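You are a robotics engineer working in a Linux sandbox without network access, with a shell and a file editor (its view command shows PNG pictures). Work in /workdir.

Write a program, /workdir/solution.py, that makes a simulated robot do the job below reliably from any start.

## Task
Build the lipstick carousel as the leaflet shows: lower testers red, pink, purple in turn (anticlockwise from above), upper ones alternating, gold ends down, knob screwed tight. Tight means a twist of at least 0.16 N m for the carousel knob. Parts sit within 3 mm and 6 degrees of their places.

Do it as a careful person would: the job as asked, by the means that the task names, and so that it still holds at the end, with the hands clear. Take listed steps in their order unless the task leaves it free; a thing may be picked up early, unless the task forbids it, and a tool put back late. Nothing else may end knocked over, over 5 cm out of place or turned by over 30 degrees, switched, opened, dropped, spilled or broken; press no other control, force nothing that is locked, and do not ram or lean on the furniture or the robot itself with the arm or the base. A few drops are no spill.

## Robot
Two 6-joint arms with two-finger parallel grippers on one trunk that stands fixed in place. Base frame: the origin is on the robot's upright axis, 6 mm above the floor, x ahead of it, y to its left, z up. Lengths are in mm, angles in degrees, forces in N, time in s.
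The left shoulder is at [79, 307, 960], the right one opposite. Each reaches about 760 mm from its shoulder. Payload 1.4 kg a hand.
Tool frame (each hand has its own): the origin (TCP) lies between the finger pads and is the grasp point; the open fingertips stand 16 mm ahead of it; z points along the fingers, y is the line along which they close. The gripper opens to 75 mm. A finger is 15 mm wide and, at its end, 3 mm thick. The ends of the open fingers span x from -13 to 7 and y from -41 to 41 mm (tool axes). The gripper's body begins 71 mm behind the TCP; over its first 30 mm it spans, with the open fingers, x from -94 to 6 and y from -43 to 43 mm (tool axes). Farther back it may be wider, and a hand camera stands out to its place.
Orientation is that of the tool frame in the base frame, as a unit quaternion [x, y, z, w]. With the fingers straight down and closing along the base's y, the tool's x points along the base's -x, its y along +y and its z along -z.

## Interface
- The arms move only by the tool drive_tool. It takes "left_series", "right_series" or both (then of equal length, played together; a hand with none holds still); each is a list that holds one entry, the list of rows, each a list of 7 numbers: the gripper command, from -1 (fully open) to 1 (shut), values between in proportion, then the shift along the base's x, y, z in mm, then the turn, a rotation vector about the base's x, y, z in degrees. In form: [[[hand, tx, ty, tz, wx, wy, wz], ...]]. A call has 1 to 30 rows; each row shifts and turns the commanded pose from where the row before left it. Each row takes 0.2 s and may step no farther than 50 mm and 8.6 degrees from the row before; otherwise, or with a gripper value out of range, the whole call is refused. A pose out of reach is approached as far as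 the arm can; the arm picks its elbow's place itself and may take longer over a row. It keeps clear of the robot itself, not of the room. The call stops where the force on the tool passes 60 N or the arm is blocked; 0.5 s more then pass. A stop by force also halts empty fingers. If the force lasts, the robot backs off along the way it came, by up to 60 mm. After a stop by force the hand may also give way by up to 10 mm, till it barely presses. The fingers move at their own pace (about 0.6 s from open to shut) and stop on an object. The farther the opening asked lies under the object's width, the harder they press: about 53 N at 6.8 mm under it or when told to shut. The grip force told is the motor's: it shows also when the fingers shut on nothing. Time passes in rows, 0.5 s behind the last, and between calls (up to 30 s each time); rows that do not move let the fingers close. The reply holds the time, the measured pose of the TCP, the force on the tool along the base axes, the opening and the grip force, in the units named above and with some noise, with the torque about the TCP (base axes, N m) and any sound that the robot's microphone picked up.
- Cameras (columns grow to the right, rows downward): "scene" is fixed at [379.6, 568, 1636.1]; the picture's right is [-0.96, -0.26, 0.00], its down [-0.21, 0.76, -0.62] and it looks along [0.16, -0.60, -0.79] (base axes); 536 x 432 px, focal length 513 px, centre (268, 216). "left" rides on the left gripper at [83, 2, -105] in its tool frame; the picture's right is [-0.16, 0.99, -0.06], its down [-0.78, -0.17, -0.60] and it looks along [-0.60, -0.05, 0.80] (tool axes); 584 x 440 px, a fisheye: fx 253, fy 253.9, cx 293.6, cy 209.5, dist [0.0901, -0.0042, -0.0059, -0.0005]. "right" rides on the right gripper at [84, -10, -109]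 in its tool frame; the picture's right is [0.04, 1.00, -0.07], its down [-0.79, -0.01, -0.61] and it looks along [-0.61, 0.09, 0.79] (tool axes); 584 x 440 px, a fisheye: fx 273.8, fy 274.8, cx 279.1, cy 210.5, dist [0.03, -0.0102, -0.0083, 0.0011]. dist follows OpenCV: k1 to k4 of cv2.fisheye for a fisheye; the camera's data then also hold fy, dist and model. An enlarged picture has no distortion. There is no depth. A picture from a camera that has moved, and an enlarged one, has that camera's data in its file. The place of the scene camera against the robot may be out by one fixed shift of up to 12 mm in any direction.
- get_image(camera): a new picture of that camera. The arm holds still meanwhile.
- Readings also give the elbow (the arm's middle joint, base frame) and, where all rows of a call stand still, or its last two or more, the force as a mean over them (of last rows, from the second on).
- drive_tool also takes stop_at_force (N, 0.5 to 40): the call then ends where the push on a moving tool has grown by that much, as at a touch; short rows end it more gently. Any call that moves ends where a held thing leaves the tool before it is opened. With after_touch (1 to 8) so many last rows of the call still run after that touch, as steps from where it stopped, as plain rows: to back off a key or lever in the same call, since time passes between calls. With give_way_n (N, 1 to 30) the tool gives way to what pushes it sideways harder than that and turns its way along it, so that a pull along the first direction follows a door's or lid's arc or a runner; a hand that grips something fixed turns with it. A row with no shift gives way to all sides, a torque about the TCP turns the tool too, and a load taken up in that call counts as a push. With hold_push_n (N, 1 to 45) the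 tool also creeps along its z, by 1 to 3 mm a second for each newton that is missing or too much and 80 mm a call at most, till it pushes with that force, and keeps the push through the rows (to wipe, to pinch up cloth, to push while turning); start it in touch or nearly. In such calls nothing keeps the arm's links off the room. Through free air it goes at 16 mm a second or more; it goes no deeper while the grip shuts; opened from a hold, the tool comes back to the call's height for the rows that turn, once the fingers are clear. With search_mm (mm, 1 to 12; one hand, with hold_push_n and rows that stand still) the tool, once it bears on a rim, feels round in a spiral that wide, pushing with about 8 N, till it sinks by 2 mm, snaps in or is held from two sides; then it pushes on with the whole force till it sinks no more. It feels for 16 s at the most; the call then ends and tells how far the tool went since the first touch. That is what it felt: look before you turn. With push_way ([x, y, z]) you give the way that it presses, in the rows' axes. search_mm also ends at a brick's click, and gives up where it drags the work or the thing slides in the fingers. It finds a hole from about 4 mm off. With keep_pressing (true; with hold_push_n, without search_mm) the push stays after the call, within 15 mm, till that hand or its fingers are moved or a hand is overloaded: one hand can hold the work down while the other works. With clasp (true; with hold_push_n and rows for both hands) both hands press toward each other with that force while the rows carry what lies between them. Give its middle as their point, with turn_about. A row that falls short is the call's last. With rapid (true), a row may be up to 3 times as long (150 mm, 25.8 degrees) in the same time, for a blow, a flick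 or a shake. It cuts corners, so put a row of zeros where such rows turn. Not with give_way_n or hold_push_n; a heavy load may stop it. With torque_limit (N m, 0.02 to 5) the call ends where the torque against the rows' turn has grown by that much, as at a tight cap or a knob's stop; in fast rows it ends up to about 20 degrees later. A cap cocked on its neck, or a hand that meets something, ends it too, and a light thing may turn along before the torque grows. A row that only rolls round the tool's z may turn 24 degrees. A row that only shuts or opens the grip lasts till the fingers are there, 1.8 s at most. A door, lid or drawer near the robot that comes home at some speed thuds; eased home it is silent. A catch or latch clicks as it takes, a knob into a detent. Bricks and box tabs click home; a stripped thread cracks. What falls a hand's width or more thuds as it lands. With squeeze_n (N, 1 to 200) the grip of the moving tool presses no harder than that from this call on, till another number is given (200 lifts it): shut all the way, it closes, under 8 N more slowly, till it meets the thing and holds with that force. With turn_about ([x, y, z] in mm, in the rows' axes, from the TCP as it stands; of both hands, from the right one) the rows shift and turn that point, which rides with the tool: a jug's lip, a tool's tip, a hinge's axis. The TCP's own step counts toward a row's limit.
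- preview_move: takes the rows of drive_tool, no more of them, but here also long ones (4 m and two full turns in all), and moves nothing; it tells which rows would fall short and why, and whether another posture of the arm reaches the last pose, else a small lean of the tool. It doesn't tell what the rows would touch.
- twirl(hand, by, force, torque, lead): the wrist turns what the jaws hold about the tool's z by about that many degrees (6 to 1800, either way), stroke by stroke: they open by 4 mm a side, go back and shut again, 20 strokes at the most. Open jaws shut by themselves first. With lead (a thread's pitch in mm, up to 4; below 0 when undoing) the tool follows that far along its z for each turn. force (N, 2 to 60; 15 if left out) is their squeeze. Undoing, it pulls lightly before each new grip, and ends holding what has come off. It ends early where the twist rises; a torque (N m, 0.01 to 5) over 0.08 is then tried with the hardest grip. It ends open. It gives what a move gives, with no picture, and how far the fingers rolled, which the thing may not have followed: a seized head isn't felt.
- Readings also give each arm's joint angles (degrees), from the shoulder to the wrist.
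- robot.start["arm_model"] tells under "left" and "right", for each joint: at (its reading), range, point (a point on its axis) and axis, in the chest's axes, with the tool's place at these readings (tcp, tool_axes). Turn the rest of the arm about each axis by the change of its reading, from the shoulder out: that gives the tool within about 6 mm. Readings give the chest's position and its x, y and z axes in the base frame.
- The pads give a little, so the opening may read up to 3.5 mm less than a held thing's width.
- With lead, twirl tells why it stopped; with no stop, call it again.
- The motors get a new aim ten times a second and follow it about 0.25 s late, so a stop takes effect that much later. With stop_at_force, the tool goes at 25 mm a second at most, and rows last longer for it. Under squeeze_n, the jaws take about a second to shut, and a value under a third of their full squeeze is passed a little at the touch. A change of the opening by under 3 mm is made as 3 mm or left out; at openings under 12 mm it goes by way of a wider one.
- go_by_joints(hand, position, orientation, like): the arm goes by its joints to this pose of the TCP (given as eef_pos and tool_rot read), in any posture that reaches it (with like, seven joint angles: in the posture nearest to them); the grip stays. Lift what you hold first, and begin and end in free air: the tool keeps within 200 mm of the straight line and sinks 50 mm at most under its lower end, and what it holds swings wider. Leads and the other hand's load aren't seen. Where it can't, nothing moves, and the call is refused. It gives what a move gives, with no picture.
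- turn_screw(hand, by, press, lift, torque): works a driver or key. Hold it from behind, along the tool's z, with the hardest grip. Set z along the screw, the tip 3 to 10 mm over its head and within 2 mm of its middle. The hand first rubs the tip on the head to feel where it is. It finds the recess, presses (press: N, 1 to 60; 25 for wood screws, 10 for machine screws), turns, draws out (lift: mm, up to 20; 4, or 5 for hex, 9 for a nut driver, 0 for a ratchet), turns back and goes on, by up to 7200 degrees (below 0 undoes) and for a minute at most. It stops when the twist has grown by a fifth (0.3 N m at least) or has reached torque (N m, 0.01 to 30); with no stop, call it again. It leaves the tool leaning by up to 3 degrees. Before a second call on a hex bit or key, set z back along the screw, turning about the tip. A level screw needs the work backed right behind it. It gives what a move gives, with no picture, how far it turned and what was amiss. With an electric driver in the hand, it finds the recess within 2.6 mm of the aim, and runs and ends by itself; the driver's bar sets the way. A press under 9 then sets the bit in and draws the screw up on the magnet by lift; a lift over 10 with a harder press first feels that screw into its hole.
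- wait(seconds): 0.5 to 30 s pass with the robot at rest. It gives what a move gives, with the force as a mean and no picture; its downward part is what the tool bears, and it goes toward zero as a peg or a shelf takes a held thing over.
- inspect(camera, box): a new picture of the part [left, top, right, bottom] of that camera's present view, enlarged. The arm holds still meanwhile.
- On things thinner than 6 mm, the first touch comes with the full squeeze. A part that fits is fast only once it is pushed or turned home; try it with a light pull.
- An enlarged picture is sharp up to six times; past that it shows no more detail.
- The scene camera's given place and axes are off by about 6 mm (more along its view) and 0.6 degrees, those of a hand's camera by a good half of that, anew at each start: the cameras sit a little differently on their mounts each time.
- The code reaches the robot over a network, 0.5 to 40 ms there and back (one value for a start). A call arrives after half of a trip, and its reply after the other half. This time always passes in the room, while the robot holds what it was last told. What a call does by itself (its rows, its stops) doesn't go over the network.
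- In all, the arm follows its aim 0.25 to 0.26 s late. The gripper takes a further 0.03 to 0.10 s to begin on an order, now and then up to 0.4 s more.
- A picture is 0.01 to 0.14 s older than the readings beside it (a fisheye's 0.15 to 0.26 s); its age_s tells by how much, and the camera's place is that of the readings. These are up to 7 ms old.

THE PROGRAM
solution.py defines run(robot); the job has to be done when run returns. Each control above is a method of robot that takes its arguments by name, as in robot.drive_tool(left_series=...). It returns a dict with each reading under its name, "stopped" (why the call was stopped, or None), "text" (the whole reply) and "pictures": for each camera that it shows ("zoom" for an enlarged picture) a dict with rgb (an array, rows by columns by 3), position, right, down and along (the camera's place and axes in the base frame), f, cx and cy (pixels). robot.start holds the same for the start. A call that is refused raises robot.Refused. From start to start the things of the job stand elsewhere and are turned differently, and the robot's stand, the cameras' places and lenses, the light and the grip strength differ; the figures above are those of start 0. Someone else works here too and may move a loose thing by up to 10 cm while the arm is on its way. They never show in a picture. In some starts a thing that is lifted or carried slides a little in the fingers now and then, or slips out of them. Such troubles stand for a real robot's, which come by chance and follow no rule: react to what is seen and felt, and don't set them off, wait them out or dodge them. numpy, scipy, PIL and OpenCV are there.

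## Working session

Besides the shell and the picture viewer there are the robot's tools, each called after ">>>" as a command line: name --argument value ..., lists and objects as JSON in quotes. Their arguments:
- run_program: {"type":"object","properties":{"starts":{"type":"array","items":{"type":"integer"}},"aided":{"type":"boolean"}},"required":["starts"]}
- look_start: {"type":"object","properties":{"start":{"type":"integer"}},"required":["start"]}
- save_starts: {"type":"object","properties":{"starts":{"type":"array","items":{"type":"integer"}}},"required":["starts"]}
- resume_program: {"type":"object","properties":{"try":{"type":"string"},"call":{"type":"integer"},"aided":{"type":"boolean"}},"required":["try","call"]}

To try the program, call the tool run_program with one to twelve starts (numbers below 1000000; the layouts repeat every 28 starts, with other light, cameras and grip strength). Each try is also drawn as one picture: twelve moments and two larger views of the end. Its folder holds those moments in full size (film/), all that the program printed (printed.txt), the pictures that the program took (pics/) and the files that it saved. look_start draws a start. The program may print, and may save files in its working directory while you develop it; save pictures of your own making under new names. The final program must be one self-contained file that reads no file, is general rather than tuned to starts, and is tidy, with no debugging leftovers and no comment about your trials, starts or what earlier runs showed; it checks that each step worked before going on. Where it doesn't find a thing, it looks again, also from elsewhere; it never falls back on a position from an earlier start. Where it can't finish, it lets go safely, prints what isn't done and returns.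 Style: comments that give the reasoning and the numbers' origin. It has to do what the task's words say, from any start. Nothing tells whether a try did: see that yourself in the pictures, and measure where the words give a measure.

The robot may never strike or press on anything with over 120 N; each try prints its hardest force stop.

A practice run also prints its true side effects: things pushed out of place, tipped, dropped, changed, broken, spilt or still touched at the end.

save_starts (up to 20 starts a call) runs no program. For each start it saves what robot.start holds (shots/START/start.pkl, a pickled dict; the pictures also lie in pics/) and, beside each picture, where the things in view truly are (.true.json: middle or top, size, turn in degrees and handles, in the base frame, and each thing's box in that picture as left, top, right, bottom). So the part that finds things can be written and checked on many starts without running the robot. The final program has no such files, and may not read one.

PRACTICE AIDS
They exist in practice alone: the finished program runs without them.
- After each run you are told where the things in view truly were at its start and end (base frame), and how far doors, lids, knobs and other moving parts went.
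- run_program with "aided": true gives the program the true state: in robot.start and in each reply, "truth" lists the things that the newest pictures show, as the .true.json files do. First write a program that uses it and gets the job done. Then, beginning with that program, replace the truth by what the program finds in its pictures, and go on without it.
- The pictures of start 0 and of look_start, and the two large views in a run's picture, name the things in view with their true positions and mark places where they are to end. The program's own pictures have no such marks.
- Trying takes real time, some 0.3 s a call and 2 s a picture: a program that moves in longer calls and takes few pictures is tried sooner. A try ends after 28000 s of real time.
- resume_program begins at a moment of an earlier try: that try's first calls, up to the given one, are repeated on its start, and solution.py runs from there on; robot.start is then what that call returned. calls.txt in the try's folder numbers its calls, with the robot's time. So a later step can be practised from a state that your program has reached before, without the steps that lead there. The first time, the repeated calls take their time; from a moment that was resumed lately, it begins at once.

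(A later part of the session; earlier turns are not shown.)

```bash
cd /workdir; cat src/80_build*
```

```text
# --------------------------------------------------------------------------
# Handling: taking a part, and putting it on the post or into a cup
# --------------------------------------------------------------------------

FINGERTIP = np.array([6.3, 0.0, 16.0])      # the corner that is lowest when the hand is tilted
# For each kind, the radius that is gripped, and how far below the top the fingertips reach.
GRIPS = {"ring": (16.9, 7.3), "large plate": (14, 12), "small plate": (14, 13), "spacer": (10.9, 14),
         "drum": (22, 13), "knob": (15, 16), "tester": (9.4, 18)}
TILTS = (45, 48, 42, 50, 38, 52, 34, 55, 57, 59, 62, 65, 68)
SWINGS = range(-72, 73, 8)      # the hand's heading against the line from the shoulder
STANDOFF = 45.0                 # back along the fingers by this much, they are clear above the part
SLACK = 14.0                    # the fingers come and go this much wider than the part
LEAST_SLACK = 8.0               # where there is no more room; they come down up to 3 mm off
SQUEEZE = 20.0                  # ample for parts of 100 g at the most


def gripping(part, heading, tilt):
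    """The tool's pose for a grip on a part's head; its axis runs just behind the fingertips' corner.

    For a fallen part, heading and tilt are those that the hand has once it has stood the part up.
    """
    axes = attitude(heading, tilt)
    pose = Pose(part.top - GRIPS[part.kind][1] * part.scale * UP + 1.5 * level(heading) - axes @ FINGERTIP, axes)
    return pose.turned(turn_onto(UP, part.axis), part.top) if part.fallen else pose


def carrying(hold, base, heading, lean=0.0):
    """The tool's pose at which a held part stands upright on base, or leans back by some degrees."""
    axes = turn(turn_onto(hold.R[:, 2], UP))
    axes = turn([0, 0, heading - heading_of(axes)]) @ axes @ turn([0, -lean, 0])
    return Pose(base - axes @ hold.p, axes)


def pressing(place, heading, tilt, roll):
    """The tool's pose at which the shut fingertips press on a place.

    Rolled to the side, the camera is out of the way and the hand can lie flatter.
    """
    axes = attitude(heading, tilt, roll)
    return Pose(place - axes @ [2, -3 * np.sign(roll), 16], axes)


def backed(pose, by=STANDOFF):
    return pose.shifted(-by * pose.R[:, 2])


def endwise(part, grip):
    """Whether the pads are at the ends of a fallen part."""
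    return part.fallen and abs(part.axis @ grip.R[:, 1]) > 0.8


def width_of(part, grip=None):
    return part.height if grip and endwise(part, grip) else 2 * GRIPS[part.kind][0] * part.scale


def grips(arm, part):
    """The pads give by up to 3.5 mm."""
    return -4.5 < arm.opening - width_of(part, arm.pose) < 2


def at_rest(part, floor):
    """A twin of a part that has dropped onto its foot, side or head."""
    axis = UP if part.lean < 60 else -UP if part.lean > 135 else unit(part.axis * [1, 1, 0])
    twin = part.at(part.pose.turned(turn_onto(part.axis, axis), part.middle))
    return twin.at(twin.pose.shifted((floor - twin.cloud()[:, 2].min()) * UP))


def cup_of(plate, number):
    return plate.pose.out(plate.scale * plate.shape.cups[number])


class Handler:
    """Plans grips, takes parts and sets them down."""

    def __init__(self, bench):
        self.bench, self.foot = bench, bench.foot
        self.stack = [bench.foot]       # the foot and all that is mounted on it
        self.side = 0.0                 # the swing that is preferred; a new try comes from another side

    def later(self, gone=()):
        """A stand-in for planning, with the carousel at its full size and without some parts."""
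        later, bench = copy.copy(self), copy.copy(self.bench)
        bench.parts = [part for part in bench.parts if part not in gone]
        bench.parts.append(Part("carousel", self.foot.pose, bench.scale))
        later.bench = bench
        return later

    def headings(self, arm, place):
        """Headings for the hand at a place, each with its cost."""
        return [(0.03 * abs(swing - self.side), bearing(place - arm.kin.shoulder) + swing) for swing in SWINGS]

    def watch_post(self, arm):
        """Where an arm's camera sees the post about square to the other hand's heading."""
        heading = -65 * arm.sign
        return Pose(self.foot.pose.p - 200 * level(heading) + 235 * UP, attitude(heading, 42))

    def watch(self, arm):
        pose = self.watch_post(arm)
        if norm(pose.p - arm.pose.p) > 15:
            Room(self.bench, arm).travel(pose)
        arm.open_wide()

    def seat_cost(self, arm, seat):
        """Cups on the hand's side of the post are best seen and reached."""
        return 0.03 * (seat - self.foot.pose.p)[:2] @ unit((seat - arm.kin.shoulder)[:2])

    def best_place(self, arm, part, seat, hold):
        """The best way to set a held part on its seat, as (worth, poses, (heading, lean, drop))."""
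        options = []
        # The post has to pass the gripper's body, and the camera has to stay off the counter: the lowest
        # ring can only be brought within some mm of its seat, leaning as far as its short bore lets it.
        for lean, drop in ((0, 0), (4, 0), (7, 0), (9, 2), (9, 5)) if part.kind == "ring" else ((0, 0),):
            for cost, heading in self.headings(arm, seat):
                end = carrying(hold, seat + drop * UP, heading, lean)
                entry = 30 if part.colour else self.foot.top[2] + 15 - seat[2]
                options.append((cost + 0.1 * (lean + drop) + self.seat_cost(arm, seat),
                                [end.shifted(entry * UP), end, backed(end)], (heading, lean, drop)))
        return Room(self.bench, arm, [part], self.watch_post(arm.other)).choose(options, width_of(part) + SLACK)

    def way_onto(self, arm, seat):
        _, poses, way = self.best_place(arm, arm.held, seat, arm.hold)
        note('put', arm.held, way)  #D
        if not poses:
            raise BadHold(f"the {arm.held} cannot be fitted as it is held")
        return way

    def screened(self, arm, part, grip):
        """How much of a part's head, or of a fallen part, other parts hide from a hand at a grip."""
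        points = np.linspace(part.pose.p, part.top, 8) if part.fallen else part.top - 8 * UP + 9 * circle(8)
        eye = grip.out(arm.mount().p)
        return np.any([other.hides(points, eye, 0) for other in self.bench.parts if other is not part
                       and other.kind != "socket" and norm(other.middle - eye) < 150], axis=0).mean()

    def plan(self, part, seat):
        """The best (worth, arm, grip) by which a part is brought to a seat, or merely taken if there is none."""
        best = (-20.0, None, None)
        if part.fallen and self.side < 0:       # for a change, it is first moved to a better place
            return best
        for rank, arm in enumerate(sorted(self.bench.arms, key=lambda arm: norm(part.pose.p - arm.kin.shoulder))):
            room = Room(self.bench, arm, rival=self.watch_post(arm.other))
            headings = [(cost + 3 * self.screened(arm, part, gripping(part, heading, 45)), heading) for cost, heading
                        in self.headings(arm, arm.kin.shoulder + part.axis if part.fallen else part.pose.p)]
            for tilt in TILTS:
                extra = rank + 0.04 * abs(tilt - (52 if part.kind == "knob" else 45))
                options = [(cost + extra, [gripping(part, heading, tilt), backed(gripping(part, heading, tilt))], None)
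                           for cost, heading in headings]
                worth, poses, _ = room.choose(options, width_of(part) + SLACK, best[0] + 0.2)
                if poses and seat is not None:
                    worth = min(worth, self.best_place(arm, part, seat, poses[0].inverse() @ part.pose)[0] - extra)
                if poses and worth > best[0]:
                    best = (worth, arm, poses[0])
        note('plan', part, part.pose.p, best[0], best[1] and best[1].side, best[2])  #D
        return best

    def stopgaps(self, arm, part, angles, shifts):
        """Grips (cost, poses, None) on a fallen part, at these angles to its axis and shifts from its middle."""
        options, rolls = [], (0, -12, 12) if 90 in angles else (0, -12, 12, -24, 24, -34, 34)
        for angle, shift, roll, tilt in itertools.product(angles, shifts, rolls, range(-40, 66, 15)):
            heading = bearing(part.axis) + angle
            axes = turn(roll * level(heading)) @ attitude(heading, tilt)
            grip = Pose(part.middle + shift * part.axis - axes @ [0.5, 0, 12.5], axes)
            cost = 0.1 * abs(roll - self.side / 2) + 0.03 * abs(tilt - 20 - self.side) + 0.04 * abs(shift)
            cost += 0.15 * abs(wrap(angle, 90)) + 6 * self.screened(arm, part, grip)
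            options.append((cost, [grip, backed(grip)], None))
        return options

    def plan_stopgap(self, part):
        """The best (worth, arm, grip) by which a fallen part can be moved at all.

        It may have rolled up against something, so the fingers may also come less wide, and take it
        near one end, from end to end, or a little askew: it lines up as they shut.
        """
        best, far = (-20.0, None, None), max(part.height / 2 - 12, 0)
        ways = [((0, 180), sorted({-far, 0, far}), width_of(part)), ((-15, 15, 165, 195), [0], width_of(part)),
                ((75, 90, 105, 255, 270, 285), [0], part.height)]
        for (angles, shifts, width), arm in itertools.product(ways, self.bench.arms):
            room = Room(self.bench, arm, rival=self.watch_post(arm.other))
            options = self.stopgaps(arm, part, angles, shifts) if width + SLACK < FULL_OPENING else []
            for slack in (SLACK, LEAST_SLACK):
                worth, poses, _ = room.choose(options, width + slack, best[0] + 0.2)
                best = (worth, arm, poses[0]) if poses else best
        note('waist', part, part.middle, part.axis, best[0], best[1] and best[1].side, best[2], best[2] and endwise(part, best[2]))  #D
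        return best

    def sight_loose(self, arm, part):
        if part.fallen and self.screened(arm, part, arm.pose) > 0.7:
            return      # behind the rack: the tour's pictures have to do, and the grip is checked afterward
        view = arm.look(ball(part.middle, part.reach + 5))
        if part.kind in ("drum", "knob", "spacer"):
            part.pose = true_stance(view, part, self.bench.parts)
        part.pose = measure([view], {part: resting(part, 1.0)}, self.bench.parts)[part].pose
        check(part)  #D

    def sight_held(self, arm):
        """Finds a part that may have swung far about the line through the pads."""
        part, pads = arm.held, arm.pose.out([0, 0, 8])
        views = [eye.look(ball(pads, part.reach + 20)) for eye in (arm, arm.other)]
        swung = [part.pose.turned(angle * arm.pose.R[:, 1], pads) for angle in range(-84, 85, 12)]
        find = max((Find(views, part, Belief(pose, 3, 3, 5, spin_of(part, 3), pads), self.bench.parts)
                    for pose in swung), key=lambda find: find.score)
        note('held', part, find.score, find.part.pose.minus(part.pose), show('held', views, find.sightings))  #D
        if find.score > LIKELY:
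            part.pose = find.part.pose
            arm.take(part)

    def close_on(self, arm, part, offset, sight, squeeze):
        """Steers the fingertips to an offset from the part's top, looking after each step, and grips."""
        allowed = np.array([1.8, 1.3, 1.0 if part.kind == "ring" else 1.8])
        for attempt in range(8):
            sight(arm, part)
            miss = part.top + offset - arm.pose.out(FINGERTIP)
            note(' grip miss', miss @ turn([0, 0, heading_of(arm.pose.R)]))  #D
            if np.all(np.abs(miss @ turn([0, 0, heading_of(arm.pose.R)])) < allowed * (1 + 0.15 * attempt)):
                break
            if norm(miss) > 15:
                raise Lost(part)
            arm.nudge(arm.pose.p, miss)
        else:
            raise Trouble(f"the fingers could not be brought round the {part}")
        arm.set_fingers(0, squeeze_n=squeeze)
        note(' gripped', arm.opening, width_of(part))  #D
        if not grips(arm, part):
            raise Trouble(f"the fingers did not close on the {part}")

    def pick(self, arm, part, grip):
        """Takes a part, unless it is not as expected: then the grip has to be planned anew."""
        offset, width, axis = grip.out(FINGERTIP) - part.top, width_of(part, grip), part.axis
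        self.watch(arm.other)
        room, slacks = Room(self.bench, arm), (SLACK, LEAST_SLACK) if part.fallen else (SLACK,)
        arm.set_fingers(width + max(slacks, key=lambda slack: room.hand_gap(grip, width + slack)))
        room.travel(backed(grip))
        self.sight_loose(arm, part)
        shift = part.top + offset - grip.out(FINGERTIP)
        if norm(shift) > 12 or axis @ part.axis < 0.94:
            return
        arm.follow([backed(grip, 30).shifted(shift), grip.shifted(shift)])
        self.close_on(arm, part, offset, self.sight_loose, SQUEEZE)
        # The jaws have lined it up and centred it.
        if part.fallen:
            across = arm.pose.R[:, 1] * (part.axis @ arm.pose.R[:, 1])
            axis = unit(across if endwise(part, arm.pose) else part.axis - across)
            part.pose = part.pose.turned(turn_onto(part.axis, axis), part.middle)
        arm.take(part)
        arm.hold.p[1] -= arm.pose.into(part.middle if part.fallen else part.top)[1]
        arm.follow([arm.pose.shifted(30 * UP)], 6)
        part.sunk = -1.0

    def let_go(self, arm):
        part, arm.held = arm.held, None
        arm.set_fingers(width_of(part, arm.pose) + SLACK)
        arm.follow([backed(arm.pose)])

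    def free_spots(self, arm, part, distance):
        """Places on the counter with room for a part, best that far from the shoulder."""
        spots = box(range(400, 680, 20), range(-520, 401, 20), [self.bench.table])
        spots = spots[self.bench.ground.find_simplex(spots[:, :2]) >= 0]
        spots = spots[cdist(spots, self.bench.clutter).min(axis=1, initial=1e3) > 85]       # its far side is not known
        room = cdist(spots[:, :2], Room(self.later().bench, arm, [part]).points[::3, :2]).min(axis=1) - part.reach
        costs = 0.02 * np.abs(norm((spots - arm.kin.shoulder)[:, :2]) - distance) - 0.08 * room.clip(0, 50)
        return [(costs[i], spots[i]) for i in np.argsort(costs) if room[i] > 10][:25]

    def way_down(self, arm, spot, swing, lean):
        """The path on which a held part is put on a spot with that lean, and the part as it is then."""
        part, heading = arm.held, bearing(spot - arm.kin.shoulder) + swing
        pose = carrying(arm.hold, spot, heading, lean)
        if abs(lean) > 60 and endwise(part, arm.pose):
            pose = Pose(spot, attitude(heading - 90, 30))
        there = part.at(pose @ arm.hold)
        pose = pose.shifted(spot - np.r_[there.middle[:2], there.cloud()[:, 2].min()])
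        return [pose.shifted(25 * UP), pose, backed(pose)], part.at(pose @ arm.hold)

    def set_down(self, arm):
        """Stands the held part on a free spot; if its hold does not allow that, lays it so that a new grip does.

        Failing that too, it is put down in any way.  Let go a little askew, it drops onto its foot, side or head.
        """
        part, options = arm.held, []
        toppling = bearing([part.height, 2 * part.radius])
        leans = [lean for lean in (0, -8, 8, -20, 20, -45, 45) if abs(lean) < 0.6 * toppling] + [180]
        for (cost, spot), swing, lean in itertools.product(self.free_spots(arm, part, 500), SWINGS[::3], leans):
            path = self.way_down(arm, spot, swing, lean)[0]
            options.append((cost + 0.03 * abs(swing) + np.sqrt(abs(lean)) + 5 * (lean > 90), path, None))
        # The hand can stand a part up only if that lies near, and across the line from the shoulder.
        spots, swings = self.free_spots(arm, part, 400), (-100, -80, -45, 0, 45, 80, 100)
        leans = (-100, -90, -80, 80, 90, 100) if part.height > part.radius else ()
        for (cost, spot), swing, lean in itertools.product(spots, swings, leans):
            path, there = self.way_down(arm, spot, swing, lean)
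            again = gripping(at_rest(there, self.bench.table), bearing(there.axis), 58)
            cost += 0.05 * abs(abs(swing) - 90) + 0.15 * abs(abs(lean) - 90)
            options += [(cost + 11.5, path, None), (cost + 6.5, path + [backed(again), again], None)]
        poses = Room(self.later().bench, arm).choose(options, width_of(part, arm.pose) + SLACK)[1]
        if not poses:
            raise Trouble(f"there is no room to set the {part} down")
        note('set down', part, poses[1], len(poses))  #D
        Room(self.bench, arm).travel(poses[0])
        arm.follow(poses[1:2], 5, free=False)
        self.let_go(arm)
        part.pose = at_rest(part, self.bench.table).pose

    def drag(self, part):
        """Draws a part that is too far off for a grip nearer, by fingertips on its top; they reach 5 cm farther."""
        best = (-20.0, None, None)
        for arm in self.bench.arms:
            room, options = Room(self.bench, arm, [part], self.watch_post(arm.other)), []
            ahead = bearing(part.pose.p - arm.kin.shoulder)
            for length, aside in itertools.product((80, 55, 30), (0, -25, 25, -45, 45, -62, 62)):
                shift = -length * level(ahead + aside)
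                twins = [part.at(part.pose.shifted(share * shift)) for share in (0.5, 1)]
                if min(twin.distance(room.points).min() for twin in twins) < 12:
                    continue
                cost = 0.08 * max(norm((part.pose.p + shift - arm.kin.shoulder)[:2]) - 670, 0) + 0.01 * length
                for tilt, roll, swing in itertools.product((56, 60, 63, 66), (-90, -65, 65, 90), (0, -12, 12)):
                    # Pressed beyond its middle, a tall part does not tip toward the hand.
                    aim = part.top + 0.25 * min(part.height, width_of(part)) * level(ahead)
                    pose = pressing(part.middle + part.radius * UP if part.fallen else aim, ahead + swing, tilt, roll)
                    path = [pose.shifted(20 * UP), pose, pose.shifted(shift), pose.shifted(shift + 20 * UP)]
                    options.append((cost + 0.1 * (tilt - 56) + 0.03 * abs(swing), path, arm))
            found = room.choose(options, 0, best[0])
            best = found if found[1] else best
        _, poses, arm = best
        note('drag', part, best[0], poses and (arm.side, poses[1], poses[2].p - poses[1].p))  #D
        if not poses:
            raise Trouble(f"the {part} is out of reach")
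        self.watch(arm.other)
        arm.set_fingers(0, squeeze_n=SQUEEZE)
        Room(self.bench, arm).travel(poses[0])
        planned = part.top
        self.sight_loose(arm, part)
        poses = [pose.shifted(part.top - planned) for pose in poses]
        path = [poses[1], poses[1], *between(poses[1:3], 4, 5)]
        arm.follow(poses[1:2], 5)
        arm.bear(path, [1.5] * len(path))
        arm.follow(poses[3:], 6)
        part.pose = part.pose.shifted(poses[2].p - poses[1].p)
        self.sight_loose(arm, part)


class Fitter(Handler):
    """Puts parts on the post and testers into the cups."""

    def seat(self):
        """Where the next part on the post comes to rest."""
        heights = [part.height for part in self.stack[1:] if not part.colour]
        return self.foot.pose.p + (SEAT * self.bench.scale + sum(heights)) * UP

    def shift_stack(self, shift):
        for part in self.stack:
            part.pose = part.pose.shifted(shift * [1, 1, 0])

    def spin_plate(self, plate, angle):
        for part in [plate, *plate.riders.values()]:
            part.pose = part.pose.turned([0, 0, angle], self.foot.pose.p)

    def follow_twin(self, part, twin):
        """Moves the whole stack to where one of its parts was seen."""
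        self.shift_stack(twin.pose.p - part.pose.p)
        self.spin_plate(part, spin_of(part, twin.pose.minus(part.pose)[5]))

    def mounted(self, part, doubt):
        """A plate with testers on one side leans within the play of its bore."""
        return Belief(part.pose, 2 * doubt, 0.7, 0.1 + spin_of(part, 0.4), spin_of(part, 3 * doubt))

    def look_both(self, arm, points):
        """The arms' calibrations differ by up to 6 mm, so the onlooker's place counts for less."""
        views = [arm.look(points), arm.other.look(points)]
        views[1].spread = 3 * VIEW_SPREAD
        return views

    def sight_plate(self, arm, plate):
        """Measures how a plate is turned; the testers' colours tell its like cups apart."""
        views = self.look_both(arm, ball(plate.top, plate.radius))
        self.follow_twin(plate, measure(views, {plate: self.mounted(plate, 1.3)}, self.bench.parts)[plate])
        votes = {}
        for angle in np.arange(0, 360, 360 / len(plate.shape.cups)):
            twins = [rider.at(rider.pose.turned([0, 0, angle], plate.pose.p)) for rider in plate.riders.values()]
            votes[angle] = 0.3 * (angle == 0) + sum(view.paint(twin.colour, view.project(ball(twin.badge, 5))).mean()
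                                                    for view in views for twin in twins)
        note(' plate suits', np.array(list(votes.values())))  #D
        self.spin_plate(plate, max(votes, key=votes.get))

    def enter(self, arm, target, mouth, depth, heading):
        """Brings the held part that deep over or into a mouth on the target; gives the mouth's place.

        A step errs by about 1 mm each way and the chamfers catch 2.7 mm, so both cameras look after
        every step; a part that has landed on the rim is lifted and lined up anew.
        """
        part, stuck, deepest = arm.held, 0, -1.0
        Room(self.bench, arm).travel(carrying(arm.hold, mouth + 15 * UP, heading))
        mouth, seen, onlooker = target.pose.into(mouth), target, None
        below = 30 if target is self.foot else mouth[2] - target.height / 2
        for attempt in range(30):
            views = self.look_both(arm, np.vstack([ball(part.middle, part.reach),
                                                   ball(seen.pose.out(mouth) - below * UP, 32)]))
            doubt = 0.6 if attempt else 1.3
            if onlooker:
                views[1].expected, views[1].spread = onlooker, 1.5 * VIEW_SPREAD
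            twins = measure(views, {part: Belief(part.pose, doubt, doubt, 2 * doubt, spin_of(part, 2), arm.pose.p),
                                    target: self.mounted(target, doubt).about(Pose(seen.pose.p, target.pose.R))},
                            self.bench.parts)
            part.pose, seen, onlooker = twins[part].pose, twins[target], views[1].pose
            arm.take(part)
            check(part, seen)  #D
            if part.kind == "drum" and is_reversed(part, views, self.stack):
                arm.hold = arm.pose.inverse() @ part.reversed().pose
                raise BadHold("the drum is upside down")
            if part.colour and abs(seen.pose.minus(target.pose)[5]) > 12:
                raise Trouble(f"the {target} has turned")
            self.follow_twin(target, seen)
            goal = seen.pose.out(mouth)
            aside, sunk = norm((goal - part.pose.p)[:2]), (goal - part.pose.p)[2]
            note(' enter', (goal - part.pose.p) @ turn([0, 0, heading]), 'lean', part.lean)  #D
            if sunk > depth and aside < 2.7:
                return goal
            stuck, deepest = (0, sunk) if sunk > deepest + 0.5 or sunk < -1 else (stuck + 1, deepest)
            lined_up = aside < 1.3 + 0.03 * attempt and part.lean < 1.5 and sunk > -6
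            if lined_up and stuck < 3 or sunk > 0.5 and aside < 2.7 and stuck < 2 and part.lean < 4:
                # The hand skids forward as soon as it bears on something, so it aims a little short;
                # and shorter still if the part then sticks on the far chamfer.
                short = 0.4 + stuck * np.clip(1.5 * (part.pose.p - goal) @ level(heading), 0, 2)
                arm.nudge(part.pose.p, (goal - part.pose.p) * [1, 1, 0] - short * level(heading)
                          - min(depth + 3 - sunk, 7.0 if sunk < 0 else 9.0) * UP, free=False)
            elif sunk > -1:
                arm.nudge(part.pose.p, (sunk + 4) * UP)
            elif aside > 3.5 or sunk < -7 or part.lean > 1.3:
                arm.follow([carrying(arm.hold, goal + 3.5 * UP, heading)], 5)
            else:
                arm.nudge(part.pose.p, goal + 2.8 * UP - part.pose.p)
        raise Trouble(f"the {part} would not go in")

    def verify(self, arm, part, seat):
        """Sees that a part sits upright on its seat."""
        twin = part.at(Pose(seat, turn(turn_onto(part.axis, UP)) @ part.pose.R))
        views = self.look_both(arm, ball(twin.middle, twin.reach + 10))
        seen = measure(views, {twin: Belief(twin.pose, 2, 1, 1.5 if part.colour else 0.5, spin_of(part, 4))},
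                       [other for other in self.bench.parts if other is not part])[twin]
        check(seen)  #D
        if abs(seen.pose.p[2] - seat[2]) > 3.5 or seen.lean > 6 or norm(seen.pose.p - seat) > 12:
            raise Lost(part)
        part.pose = twin.pose
        self.stack.append(part)
        if not part.colour:
            self.follow_twin(part, seen)

    def put_on_post(self, arm):
        part = arm.held
        heading, lean, drop = self.way_onto(arm, self.seat())
        # The upper testers may hide the post, so the drum is aimed by their plate.
        target = self.plates()[-1] if part.kind == "drum" else self.foot
        tip = self.enter(arm, target, self.foot.top, 6.5, heading)
        # The thread ends in a shoulder 12 mm down, on which a part can still catch.
        for depth in (19, 22, 26):
            arm.nudge(part.pose.p, tip - depth * UP - 0.5 * level(heading) - part.pose.p, free=False)
            if part.pose.p[2] < tip[2] - 15:
                break
        else:
            raise Trouble(f"the {part} sticks on the post")
        seat = np.r_[tip[:2], self.seat()[2] + drop]
        arm.follow([carrying(arm.hold, (part.pose.p + seat) / 2, heading, lean),
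                    carrying(arm.hold, seat, heading, lean)], 6, free=False)
        note(' above seat', part.pose.p - seat)  #D
        self.let_go(arm)
        self.verify(arm, part, self.seat())

    def plates(self):
        return [part for part in self.stack if len(part.shape.cups)]

    def put_in_cup(self, arm, plate, number):
        part, depth = arm.held, CUP_DEPTH * plate.scale
        heading = self.way_onto(arm, cup_of(plate, number))[0]
        rim = self.enter(arm, plate, cup_of(plate, number) + depth * UP, 4.5, heading)
        arm.nudge(part.pose.p, rim - (depth - 1) * UP - part.pose.p, free=False)
        note(' above seat', part.pose.p - rim + depth * UP)  #D
        if part.pose.p[2] > rim[2] - 6:
            raise Trouble(f"the {part} sticks in its cup")
        self.let_go(arm)
        self.verify(arm, part, cup_of(plate, number))

    def swing(self, arm, plate, angle):
        """Turns a plate by up to a right angle: the fingers stand loosely round a tester and lead it along."""
        post, testers, options = self.foot.pose.p, plate.riders.values(), []
        ahead = bearing(post - arm.kin.shoulder)
        self.watch(arm.other)
        for tester, share, tilt, follow in itertools.product(testers, (1.0, 0.7, 0.4), (45, 52), (0.5, 0.8)):
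            poses = []
            for step in np.linspace(0, share * angle, 5):
                there = tester.at(tester.pose.turned([0, 0, step], post))
                poses.append(gripping(there, ahead + follow * wrap(bearing(post - there.pose.p) - ahead), tilt))
            cost = 10 * (1 - share) + self.seat_cost(arm, poses[2].p) + 0.04 * tilt + follow
            options.append((cost, [backed(poses[0]), *poses, backed(poses[-1])], share * angle))
        width = width_of(tester)
        _, poses, angle = Room(self.bench, arm, without=testers).choose(options, width + 8)
        if not poses:
            raise Trouble(f"the {plate} cannot be turned")
        note('swing', angle)  #D
        arm.set_fingers(width + SLACK)
        Room(self.bench, arm).travel(poses[0])
        arm.follow(poses[1:2])
        arm.set_fingers(width + 4)
        arm.follow(poses[2:-1], 5, free=False)
        arm.set_fingers(width + SLACK)
        arm.follow(poses[-1:])
        self.spin_plate(plate, angle - 10 * np.sign(angle))     # the play in the fingers and in the cup is lost
        self.sight_plate(arm, plate)
```

```bash
cd /workdir; cat src/60_bench.py src/90_main.py
```

```text
# --------------------------------------------------------------------------
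# The bench: what stands where
# --------------------------------------------------------------------------

LARGE_PARTS = [(kind, None) for kind in ("large plate", "small plate", "drum")]
SMALL_PARTS = ([("tester", colour) for colour in 2 * CAP_COLOURS]
               + [(kind, None) for kind in ("spacer", "knob", "ring", "ring")])
BODY_PAINTS = {"foot": "maroon", "large plate": "cream", "small plate": "cream", "drum": "maroon", "spacer": "maroon",
               "knob": "gold", "ring": "steel"}
RACK_FLOOR, RACK_TOP = SOCKET[2][1], SOCKET[-1][1]
REACH = 785.0       # on the counter, no fingertip gets farther from its shoulder
RESTS = {"left": (340, 310, 1030), "right": (240, -470, 1000)}      # the left arm has a shelf behind it
# Lookout posts (x, y outward, z, heading inward, tilt).  Near the middle they clear the
# post on a counter of ordinary height; together they vary every joint, for the calibration.
LOOKOUTS = [(350, 280, 1040, 25, 15), (400, 150, 1030, 30, 15), (400, 90, 1030, 0, 22), (450, 130, 1030, 15, 40),
            (450, 240, 1030, -20, 22), (450, 400, 1000, 10, 20), (520, 380, 950, 50, 25), (560, 320, 930, 70, 32),
            (590, 310, 930, 25, 28)]


class Bench:
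    def __init__(self, robot):
        self.robot = robot
        self.arms = self.left, self.right = Arm(robot, "left"), Arm(robot, "right")
        self.left.other, self.right.other = self.right, self.left
        self.parts, self.foot, self.clutter = [], None, np.zeros((0, 3))
        self.scale, self.table = 1.0, 740.0     # first guesses; both are measured in the survey

    def retire(self, arm):
        """Back and outward, clear of the work."""
        rest = Pose(RESTS[arm.side], attitude(-20 * arm.sign, 10))
        if norm(rest.p - arm.pose.p) > 15 or norm(rest.minus(arm.pose)[3:]) > 3:
            Room(self, arm).travel(rest)

    def tour(self, arm):
        """Wide pictures from all lookout posts that an empty hand can go to."""
        views = []
        for x, y, z, heading, tilt in () if arm.held else LOOKOUTS:
            pose, room = Pose([x, arm.sign * y, z], attitude(-arm.sign * heading, tilt)), Room(self, arm)
            if room.gap(arm.posture_for(pose)[0]) > ENOUGH:
                room.travel(pose)
                arm.open_wide()
                views.append(arm.look(arm.camera.out([[-0.9, -0.25, 1], [0.9, -0.25, 1]])))
        self.retire(arm)
        return views

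    def overview(self, arm):
        """A hand's whole picture, with the grain smoothed away."""
        picture = self.robot.get_image(camera=arm.side)["pictures"][arm.side]
        return cv2.GaussianBlur(np.float32(picture["rgb"]), (0, 0), 1.5)

    def change(self, arm, before):
        """How much the counter has changed since a resting hand's overview; the hand may have crept by a pixel."""
        pixels = np.float32([arm.fisheye(box(range(400, 780, 4), range(-440, 441, 4), [self.table + 10]))])
        now, then, high, low = (cv2.remap(image, pixels, None, cv2.INTER_LINEAR)[0] for image in
                                (self.overview(arm), before, cv2.dilate(before, None), cv2.erode(before, None)))
        now, scale = now / np.median(now, axis=0), np.median(then, axis=0)
        return np.maximum(now - high / scale, low / scale - now).max()

    def steady_tour(self):
        """Each arm tours while the other keeps watch; if something is moved meanwhile, they begin anew."""
        for arm in self.arms:
            self.retire(arm)
        for _ in range(3):
            views, changes = [], []
            for arm in self.arms:
                before = self.overview(arm.other)
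                views += self.tour(arm)
                changes.append(self.change(arm.other, before))
            note('overview change', changes)  #D
            if max(changes) < 0.17:       # of the counter's brightness; the grain makes about 0.05
                break
        return views

    def place_views(self, views):
        for view in views:
            arm = view.arm
            tool = arm.kin.truth(view.reading)
            view.expected = view.pose = tool @ arm.mount()
            view.hands[0] = HandAt(arm.shape, tool, view.reading.opening)

    def fit_arms(self, views, finds):
        sightings = [sighting for find in finds for sighting in find.sightings]
        for find in finds:
            for sighting in find.sightings:
                sighting.part = find.original
        for slack in (300, 30, 6, 3, 2, 1.5):
            if slack < 5:
                for sighting in sightings:
                    sighting.trace()
                    sighting.match(slack)
            calibrate(self, sightings, slack)
        note('calib', len(sightings), np.array([v.pose.minus(v.arm.kin.truth(v.reading) @ v.arm.mount()) for v in views]).std(0), np.mean([s.share() for s in sightings]), 100 * self.scale, self.table)  #D
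        self.place_views(views)

    def find_foot(self, views):
        """The foot is by far the thickest maroon patch; seen from all sides, it calibrates the arms."""
        places = []
        for view in views:
            maroon = cv2.medianBlur(np.uint8(suits(view.shades(), "maroon") > 0.5), 9)
            _, thickness, _, pixel = cv2.minMaxLoc(cv2.distanceTransform(maroon, cv2.DIST_L2, 3))
            place = view.on_level(pixel, self.table)
            if thickness * view.pose.into(place)[2] / view.f > 25:
                places.append(place)
        if len(places) < 4:
            raise Trouble("the carousel's foot is not to be seen")
        self.foot = Part("foot", Pose(np.median(places, axis=0)), self.scale)
        self.parts.append(self.foot)
        for shift, angle in ((14, 2.5), (3, 0.6)):
            finds = [Find([view], self.foot, Belief(self.foot.pose, shift, shift, angle, angle, view.expected.p))
                     for view in views]
            least = 0.85 * np.median([find.edges for find in finds])
            self.fit_arms(views, [find for find in finds if find.edges > least])

    def likely_places(self, part, views, others):
        """Places on the counter where the views agree on the part's paint, the likeliest first."""
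        paint = part.colour or BODY_PAINTS[part.kind]
        xs, ys = np.arange(330, 850, 4.0), np.arange(-560, 560, 4.0)
        grid = np.stack(np.meshgrid(xs, ys, part.badge[2], indexing="ij"), axis=-1)[:, :, 0]
        votes, voters = np.zeros(grid.shape[:2]), np.full(grid.shape[:2], 0.3)
        for view in views:
            pixels = view.project(grid)
            vote = view.paint(paint, pixels)
            # A view in which a (black) finger is in the way has no say.
            weight = view.covers(pixels) * np.maximum(1 - view.paint("black", pixels), vote)
            weight = weight * (300 / norm(grid - view.pose.p)).clip(0, 1) ** 2
            votes, voters = votes + weight * vote, voters + weight
        votes, size = votes / voters, min(part.radius, 50) / 4
        votes = ndimage.gaussian_filter(votes, 0.5 * size) - 0.5 * ndimage.gaussian_filter(votes, 1.5 * size)
        peaks = (votes == ndimage.maximum_filter(votes, int(2 * size) + 1)) & (votes > 0.05)
        places = grid[peaks][np.argsort(-votes[peaks])]
        places = places[cdist(places[:, :2], [arm.kin.shoulder[:2] for arm in self.arms]).min(axis=1) < REACH]
        for other in others:
            places = places[other.distance(places - (part.badge[2] - part.pose.p[2] - 5) * UP) > 2]
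        return places

    def best_views(self, part, views, others, most):
        """The views that show most of a part."""
        cloud, others = thinned(part.cloud(), 30), [other for other in others if other is not part]
        worth = [view.sees(cloud, others).mean() ** 2 * view.f / norm(part.middle - view.pose.p) for view in views]
        return [views[i] for i in np.argsort(worth)[::-1][:most] if worth[i] > 0.1]

    def bareness(self, find, others):
        """How much of what shows right round a find is grey; a print on a box has no counter round it."""
        points = np.r_[find.part.middle[:2], self.table] + (find.part.reach + 6) * circle(24)
        shades = [view.pick(view.shades(), view.project(points[view.sees(points, others, find.part)]))[:, 1]
                  for view in (sighting.view for sighting in find.sightings)]
        return np.mean(np.concatenate([[0], *shades]) < 0.25)

    def rate(self, part, views, others):
        """Seeks a part about where it is thought to be; gives the score, and a twin at the pose found."""
        find = Find(self.best_views(part, views, others, 3), part, resting(part, 2.0), others)
        score = find.score * (1.0 if part.colour else min(1.0, 0.4 + self.bareness(find, others)))
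        if find.part.fallen and not part.colour:        # only a tester is long enough to lean on something
            score *= 0.92 * (abs(wrap(find.part.lean, 90)) < 10)
        note('  candidate', part, find.part.middle, find.part.lean, find.score, score)  #D
        return score * all(other.distance(find.part.middle[None])[0] > 5 for other in others), find.part

    def search(self, part, views, others, most=20):
        """Rates the likeliest places on the counter for a part with the lean and the height that it has."""
        ratings, cups = [], len(part.shape.cups)
        spins = range(0, 360, 30) if part.fallen else range(0, 360 // cups, 15) if cups else ()
        for place in self.likely_places(part, views, others)[:most]:
            trial = part.at(part.pose.shifted(place - part.badge))
            if spins:
                chosen = self.best_views(trial, views, others, 1 + part.fallen)
                trial = max((Find(chosen, part, resting(trial.at(trial.pose.turned([0, 0, spin], place)), 4.0), others)
                             for spin in spins), key=lambda find: find.score).part
            ratings.append(self.rate(trial, views, others))
            if max(score for score, _ in ratings) > (GOOD if len(ratings) < 6 else FAIR):
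                break
        return ratings

    def settle(self, ratings, views, others):
        """The best rated twin, if any is good enough; a doubtful one is looked at again, enlarged."""
        for score, twin in sorted(ratings, key=lambda rating: -rating[0])[:3]:
            for view in self.best_views(twin, views, others, 1) if 0.3 < score < FAIR else ():
                Room(self, view.arm).travel(view.arm.kin.truth(view.reading))
                closer, twin = self.rate(twin, [view.arm.look(ball(twin.middle, twin.reach + 8))], others)
                note('closer', twin, score, closer)  #D
                score = closer + 0.3 * (score - 0.3)
                self.retire(view.arm)
            if score >= FAIR:
                return twin
        return None

    def find_parts(self, views, wanted):
        """Gives those that it did not find."""
        missing = []
        for kind, colour in wanted:
            part = Part(kind, Pose([0, 0, self.table]), self.scale, colour)
            if colour:
                part.pose, part.sunk = part.pose.shifted(RACK_FLOOR * self.scale * UP), CUP_DEPTH
            twin = self.settle(self.search(part, views, self.parts), views, self.parts)
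            note('search', part, twin and twin.pose.p)  #D
            if twin:
                self.parts.append(twin)
            else:
                missing.append((kind, colour and "cap"))
        return missing

    def sort_colours(self, views):
        """Shares out the colours among the testers, two of each; that is surer than naming each on its own."""
        testers, colours, costs = [part for part in self.parts if part.colour], 2 * CAP_COLOURS, []
        for tester in testers:
            shades = [view.pick(view.shades(), view.project(points))
                      for view in self.best_views(tester, views, self.parts, 6)
                      for paint, points in Sighting(view, tester, self.parts).painted().items() if paint != "gold"]
            hue, saturation, brightness = np.vstack(shades or [[0, 0, 1]]).T[:3]
            off = np.median([wrap(hue), saturation, np.log(brightness)], axis=1) - [CAP_SHADES[c] for c in colours]
            costs.append(norm(off / SHADE_SPREAD) ** 2)
            note('  shade', tester, off[0] + CAP_SHADES[colours[0]], costs[-1][:5])  #D
        for i, j in zip(*linear_sum_assignment(costs)):
            testers[i].colour = colours[j]

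    def recalibrate(self, views):
        finds = []
        for part in self.parts:
            belief = Belief(part.pose, 1.8, 1.2, 0, spin_of(part, 1))
            most = 3 if part.colour else len(views) if part.radius > 50 else 6      # wide discs tell the most
            finds += [Find([view], part, belief, self.parts) for view in self.best_views(part, views, self.parts, most)]
        self.fit_arms(views, [find for find in finds if find.edges > 0.5 and find.fit > 0.55])

    def find_clutter(self, views):
        """Columns of points over the counter, away from the kit, behind which no view shows bare counter."""
        levels = self.table + np.arange(7, 100, 7)
        points = box(np.arange(400, 740, 6), np.arange(-560, 520, 6), levels)
        bare, filled = np.zeros(len(points)), np.zeros(len(points))
        for view in views:
            pixels = view.project(points)
            saturation, brightness = view.pick(view.shades(), pixels).T[1:3]
            bare += view.covers(pixels) & (saturation < 0.35) & (brightness > 0.6)
            filled += view.covers(pixels) & (saturation > 0.35)
        solid = (bare < 1) & (filled >= 3)
        for part in self.parts:
            solid[solid] = part.distance(points[solid]) > 14
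        self.clutter = points[np.logical_and.accumulate(solid.reshape(-1, len(levels)), axis=1).ravel()]

    def interpret(self, views):
        """Calibrates the arms and finds the kit in the pictures of a tour."""
        for arm in self.arms:
            own = [view for view in views if view.arm is arm]
            balance_colours(arm, own, self.table)
            find_mount(arm, own)
        self.place_views(views)
        self.find_foot(views)
        missing = []
        for wanted in (LARGE_PARTS, SMALL_PARTS):
            missing = self.find_parts(views, missing + wanted)
            self.recalibrate(views)
        missing = self.find_parts(views, missing)
        if missing:
            raise Trouble("not to be seen: " + ", ".join(kind for kind, _ in missing))
        self.sort_colours(views)
        self.parts += [Part("socket", Pose(np.r_[part.pose.p[:2], self.table]), self.scale)
                       for part in self.parts if part.colour]
        self.find_clutter(views)
        # Surely on the counter: amid the kit, and a little farther to the right, where the counter runs on.
        places = np.array([part.pose.p[:2] for part in self.parts])
        self.ground = Delaunay([*places, *(np.vstack([places, places.min(axis=0)]) + [10, -160])])

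    def stances(self, part, floors):
        """Twins of a part in the ways in which it may have come to rest on floors of these heights."""
        leans = {"tester": (0, 90, 50), "knob": (0, 90, 180), "spacer": (0, 90), "drum": (0, 90)}.get(part.kind, [0])
        for lean, floor in itertools.product(leans, floors):
            twin = part.at(Pose([0, 0, floor + part.radius * np.sin(np.radians(lean))], turn([lean, 0, 0])))
            twin.sunk = -1.0
            if floor > self.table and part.colour:      # in a cup, or across the cups
                twin.sunk = -1.0 if lean else CUP_DEPTH
                twin.pose = twin.pose.shifted(10.0 * (lean == 90) * UP)
            yield twin

    def find_again(self, loose, suspect, views, floors):
        """Checks on the loose parts, and seeks those that were moved or have fallen; gives those not found."""
        others = [part for part in self.parts if part.kind != "socket"]
        ratings = {part: [self.rate(part, views, [other for other in others if other is not part])] for part in loose}
        astray = [part for part in loose if ratings[part][0][0] < (FAIR if part is suspect else LIKELY)]
        others = [part for part in others if part not in astray]
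        twins = {part: ratings[part][0][1] for part in loose if part not in astray}
        for part in astray:
            # In doubt it is where it was; and an empty cup of the rack looks much like a ring.
            ratings[part] = [(score + 0.04, twin) for score, twin in ratings[part]]
            taken = others + [other for other in self.parts if (other.kind, part.kind) == ("socket", "ring")]
            for trial in self.stances(part, floors):
                if max(score for score, _ in ratings[part]) < GOOD:
                    ratings[part] += self.search(trial, views, taken, 3 if trial.fallen else 20)
            twin = self.settle(ratings[part], views, others)
            note('again', part, twin and (twin.middle, twin.axis, check(twin)))  #D
            if twin:
                twins[part] = twin
                others.append(twin)
        shifts = [twin.pose.p - part.pose.p for part, twin in twins.items() if min(part.sunk, twin.sunk) > 0]
        for part in self.parts:
            if part in twins:
                part.pose, part.sunk = twins[part].pose, twins[part].sunk
            elif part.kind == "socket" and shifts:        # the rack goes with its testers
                part.pose = part.pose.shifted(np.median(shifts, axis=0) * [1, 1, 0])
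        self.find_clutter(views)
        return [part for part in loose if part not in twins]

    def survey(self):
        """Tours until the whole kit is found."""
        for _ in range(3):
            try:
                return self.interpret(self.steady_tour())
            except Trouble as trouble:
                print(f"Looking again, for {trouble}.")
                note('AGAIN', trouble)  #D
                self.parts, self.scale = [], 1.0
                for arm in self.arms:
                    arm.kin.errors = ERROR_MEAN.copy()
                    arm.refresh()
        raise Trouble("the kit was not found complete")


# --------------------------------------------------------------------------
# The job, step by step
# --------------------------------------------------------------------------

COLUMN = ("foot", "ring", "large plate", "spacer", "ring", "small plate", "drum", "knob")
COLOURS = {"large plate": ("red", "pink", "purple"), "small plate": ("brown", "orange")}    # anticlockwise


class Builder(Screwer):
    def loose(self, kind, colour=None):
        """The parts of a kind that are not yet mounted, the nearest first."""
        parts = [part for part in self.bench.parts
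                 if (part.kind, part.colour) == (kind, colour) and part not in self.stack]
        return sorted(parts, key=lambda part: norm(part.pose.p - self.nearest_arm(part.pose.p).kin.shoulder))

    def holder(self):
        return next((arm for arm in self.bench.arms if arm.held), None)

    def held(self):
        return self.holder() and self.holder().held

    def nearest_arm(self, place):
        return min(self.bench.arms, key=lambda arm: norm(place - arm.kin.shoulder))

    def worth_later(self, part):
        """How well a part can be gripped when its turn comes; of the rings, the second one's turn."""
        before = COLUMN[:len(COLUMN) - COLUMN[::-1].index(part.kind)]
        gone = [other for other in self.bench.parts
                if other is not part and (other.kind in before or other.colour and "drum" in before)]
        return self.later(gone).plan(part, None)[0]

    def bring_nearer(self, part):
        """Moves a part to where it can be gripped well; one that stands on its head is laid on its side."""
        self.part, (_, arm, grip) = part, self.plan(part.reversed() if part.lean > 170 else part, None)
        if part.fallen and not arm:
            _, arm, grip = self.plan_stopgap(part)
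        if not arm:
            return self.drag(part)
        self.pick(arm, part, grip)
        if arm.held:
            self.sight_held(arm)
            self.set_down(arm)
            self.sight_loose(arm, part)
            self.side = 0.0

    def first_rings(self):
        """A ring that the carousel would cut off later goes on first."""
        rings = self.loose("ring")
        return [ring for ring in rings if not self.side and self.worth_later(ring) <= 0] or rings

    def clear_behind(self):
        """Parts that the growing carousel would cut off are fetched out while only the post is in the way."""
        for kind in COLUMN[3:]:
            for part in 4 * self.loose(kind):
                if self.worth_later(part) > 0:
                    break
                self.bring_nearer(part)

    def fetch(self, parts, seat):
        """Takes one of some like parts (rather an early one) so that it can go on a seat; gives the arm."""
        for _ in range(7):
            if self.holder():
                return self.holder()
            plans = [self.plan(part, seat) for part in parts]
            number = np.argmax([worth - 0.5 * rank for rank, (worth, _, _) in enumerate(plans)])
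            self.part, (_, arm, grip) = parts[number], plans[number]
            if arm:
                self.pick(arm, self.part, grip)
            else:
                self.bring_nearer(self.part)
        raise Trouble(f"no good grip on the {self.part} was found")

    def next_cup(self, plate, arm):
        """The cups are filled clockwise, and the plate is turned on so that the next one faces the arm."""
        count, near = len(plate.shape.cups), bearing(arm.kin.shoulder - self.foot.pose.p)

        def offset(number):
            return wrap(bearing(cup_of(plate, number) - plate.pose.p) - near)

        if not plate.riders:
            return min(range(count), key=lambda number: abs(offset(number) - 57 + 180 / count))
        number = (list(plate.riders)[-1] - 1) % count
        for _ in range(4):
            if abs(offset(number)) > 58 and not self.holder():
                self.swing(arm, plate, np.clip(35 - offset(number), -90, 90))
        return number

    def step(self):
        """Does the next thing that the leaflet shows; tells whether that was the last."""
        column = [part for part in self.stack if not part.colour]
        top, self.cup = column[-1], None
        self.part = self.held()
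        if len(top.riders) < len(top.shape.cups):
            rack = np.mean([socket.pose.p for socket in self.loose("socket")], axis=0)
            self.cup = self.next_cup(top, self.nearest_arm(rack))
            colours = COLOURS[top.kind]
            # The first tester sets where the order begins.
            first, colour = next(((cup, rider.colour) for cup, rider in top.riders.items()), (self.cup, colours[0]))
            colour = colours[(colours.index(colour) + self.cup - first) % len(colours)]
            self.put_in_cup(self.fetch(self.loose("tester", colour), cup_of(top, self.cup)), top, self.cup)
            top.riders[self.cup] = self.part
        elif top.kind == "drum":
            self.start_knob(self.fetch(self.loose("knob"), self.foot.top))
        elif top.kind == "knob":
            self.tighten(min(self.bench.arms, key=lambda arm: norm(arm.pose.p - top.pose.p)), top)
        elif top is self.foot:
            self.put_on_post(self.holder() or self.fetch(self.first_rings(), self.seat()))
        else:
            if len(column) == 2 and not self.holder():
                self.clear_behind()
            self.put_on_post(self.fetch(self.loose(COLUMN[len(column)]), self.seat()))
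        return top.kind == "knob"

    def withdraw(self, arm):
        """Lifts the hand, with or without a part, out of whatever it was at."""
        if arm.held and not grips(arm, arm.held):
            arm.held = None
        on_post = arm.held and norm((arm.held.middle - self.foot.top)[:2]) < 15
        if on_post and arm.held.kind == "knob" and arm.held.pose.p[2] < self.foot.top[2]:
            self.caught(arm, arm.pose)      # or the whole carousel would come along
        if arm.held:
            rise = self.foot.top[2] + 15 - arm.held.pose.p[2] if on_post else 25.0
        else:
            if arm.grip > 0.99:
                arm.set_fingers(width_of(self.part or self.stack[-1]) + SLACK)
            rise = 30.0 if Room(self.bench, arm).gap(arm.posture) < AMPLE else 0.0
        if rise > 0:
            arm.follow([arm.pose.shifted(rise * UP)], 6)

    def find_stack(self, views):
        """The carousel is known by its uppermost disc; with testers on it, that shows poorly anywhere else."""
        bench, disc = self.bench, (self.plates() or [self.foot])[-1]
        others = [part for part in bench.parts if part not in self.stack and part is not self.part]
        here = Find(bench.best_views(disc, views, bench.parts, 3), disc, self.mounted(disc, 2.0), bench.parts)
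        ratings = [(here.score, here.part)] + (bench.search(disc, views, others, 3) if here.score < GOOD else [])
        score, twin = max(ratings, key=lambda rating: rating[0])
        note('stack', here.score, score, twin.pose.minus(disc.pose))  #D
        if score > FAIR:
            self.shift_stack(twin.pose.p - disc.pose.p)

    def resurvey(self):
        bench = self.bench
        views = bench.steady_tour()
        self.find_stack(views)
        loose = [part for part in bench.parts if part.kind != "socket" and part not in (*self.stack, self.held())]
        floors = [bench.table + height * bench.scale for height in (0, RACK_FLOOR, RACK_TOP)]
        floors += [cup_of(plate, 0)[2] for plate in self.plates()]
        if self.part in bench.find_again(loose, self.part, views, floors):
            raise Lost(self.part)

    def slid_home(self, arm, part):
        """Whether a part that left the fingers over its seat has found that by itself."""
        plate = part.colour and self.plates()[-1]
        try:
            self.verify(arm, part, cup_of(plate, self.cup) if plate else self.seat())
        except Lost:
            return False
        if plate:
            plate.riders[self.cup] = part
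        return True

    def recover(self, trouble, tries):
        """Gets clear, and finds out how things stand after a trouble."""
        arms, part, lost = self.bench.arms, self.part, getattr(trouble, "part", None)
        worker = self.holder() or min(arms, key=lambda arm: norm(arm.pose.p - (part or self.foot).top))
        self.find_stack([worker.other.look(ball(self.foot.pose.p + 60 * UP, 150))])
        for arm in arms:
            self.withdraw(arm)
        if worker.held:
            self.watch(worker.other)
            self.sight_held(worker)
            if tries % 3 == 2 or isinstance(trouble, BadHold):
                self.set_down(worker)
        elif part and part.kind != "knob" and norm((part.pose.p - self.foot.pose.p)[:2]) < self.foot.radius:
            if self.slid_home(worker, part):
                return
        if part and not worker.held or lost not in (None, worker.held):
            self.resurvey()
        for plate in self.plates()[-1:] if self.cup is not None or lost else ():
            for arm in arms:
                if not arm.held:
                    self.watch(arm)
            self.sight_plate(worker.other if worker.held else worker, plate)
        if worker.held:
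            self.watch(worker.other)

    def build(self):
        done, tries, trouble = False, 0, None
        while not done:
            checkpoint(self)  #D
            count = len(self.stack)
            try:
                if trouble:
                    self.recover(trouble, tries - 1)
                trouble = None
                done = self.step()
            except Trouble as new:
                print(f"Trouble: {new}.")
                note('TROUBLE', new)  #D
                trouble, tries = new.with_traceback(None), tries + 1
            if len(self.stack) > count:
                tries = int(bool(trouble))
            if tries > 7:
                raise Unfinished(str(trouble))
            self.side = (0, 24, -24)[tries % 3]

    def to_do(self):
        left = [str(part) for part in self.bench.parts if part.kind != "socket" and part not in self.stack]
        return ", ".join([*left, "tightening the knob"])


def run(robot):
    bench, builder = Bench(robot), None
    try:
        bench.survey()
        builder = Builder(bench)
        builder.build()
    except (Trouble, Unfinished) as reason:
        print(f"Not finished, for {reason}. Still to do: {builder.to_do() if builder else 'everything'}.")
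    for arm in bench.arms:
        try:
            if builder:
                builder.withdraw(arm)
            if arm.held:
                builder.set_down(arm)
            bench.retire(arm)
        except Trouble as trouble:
            print(f"The {arm.side} hand stays where it is, for {trouble}.")
```

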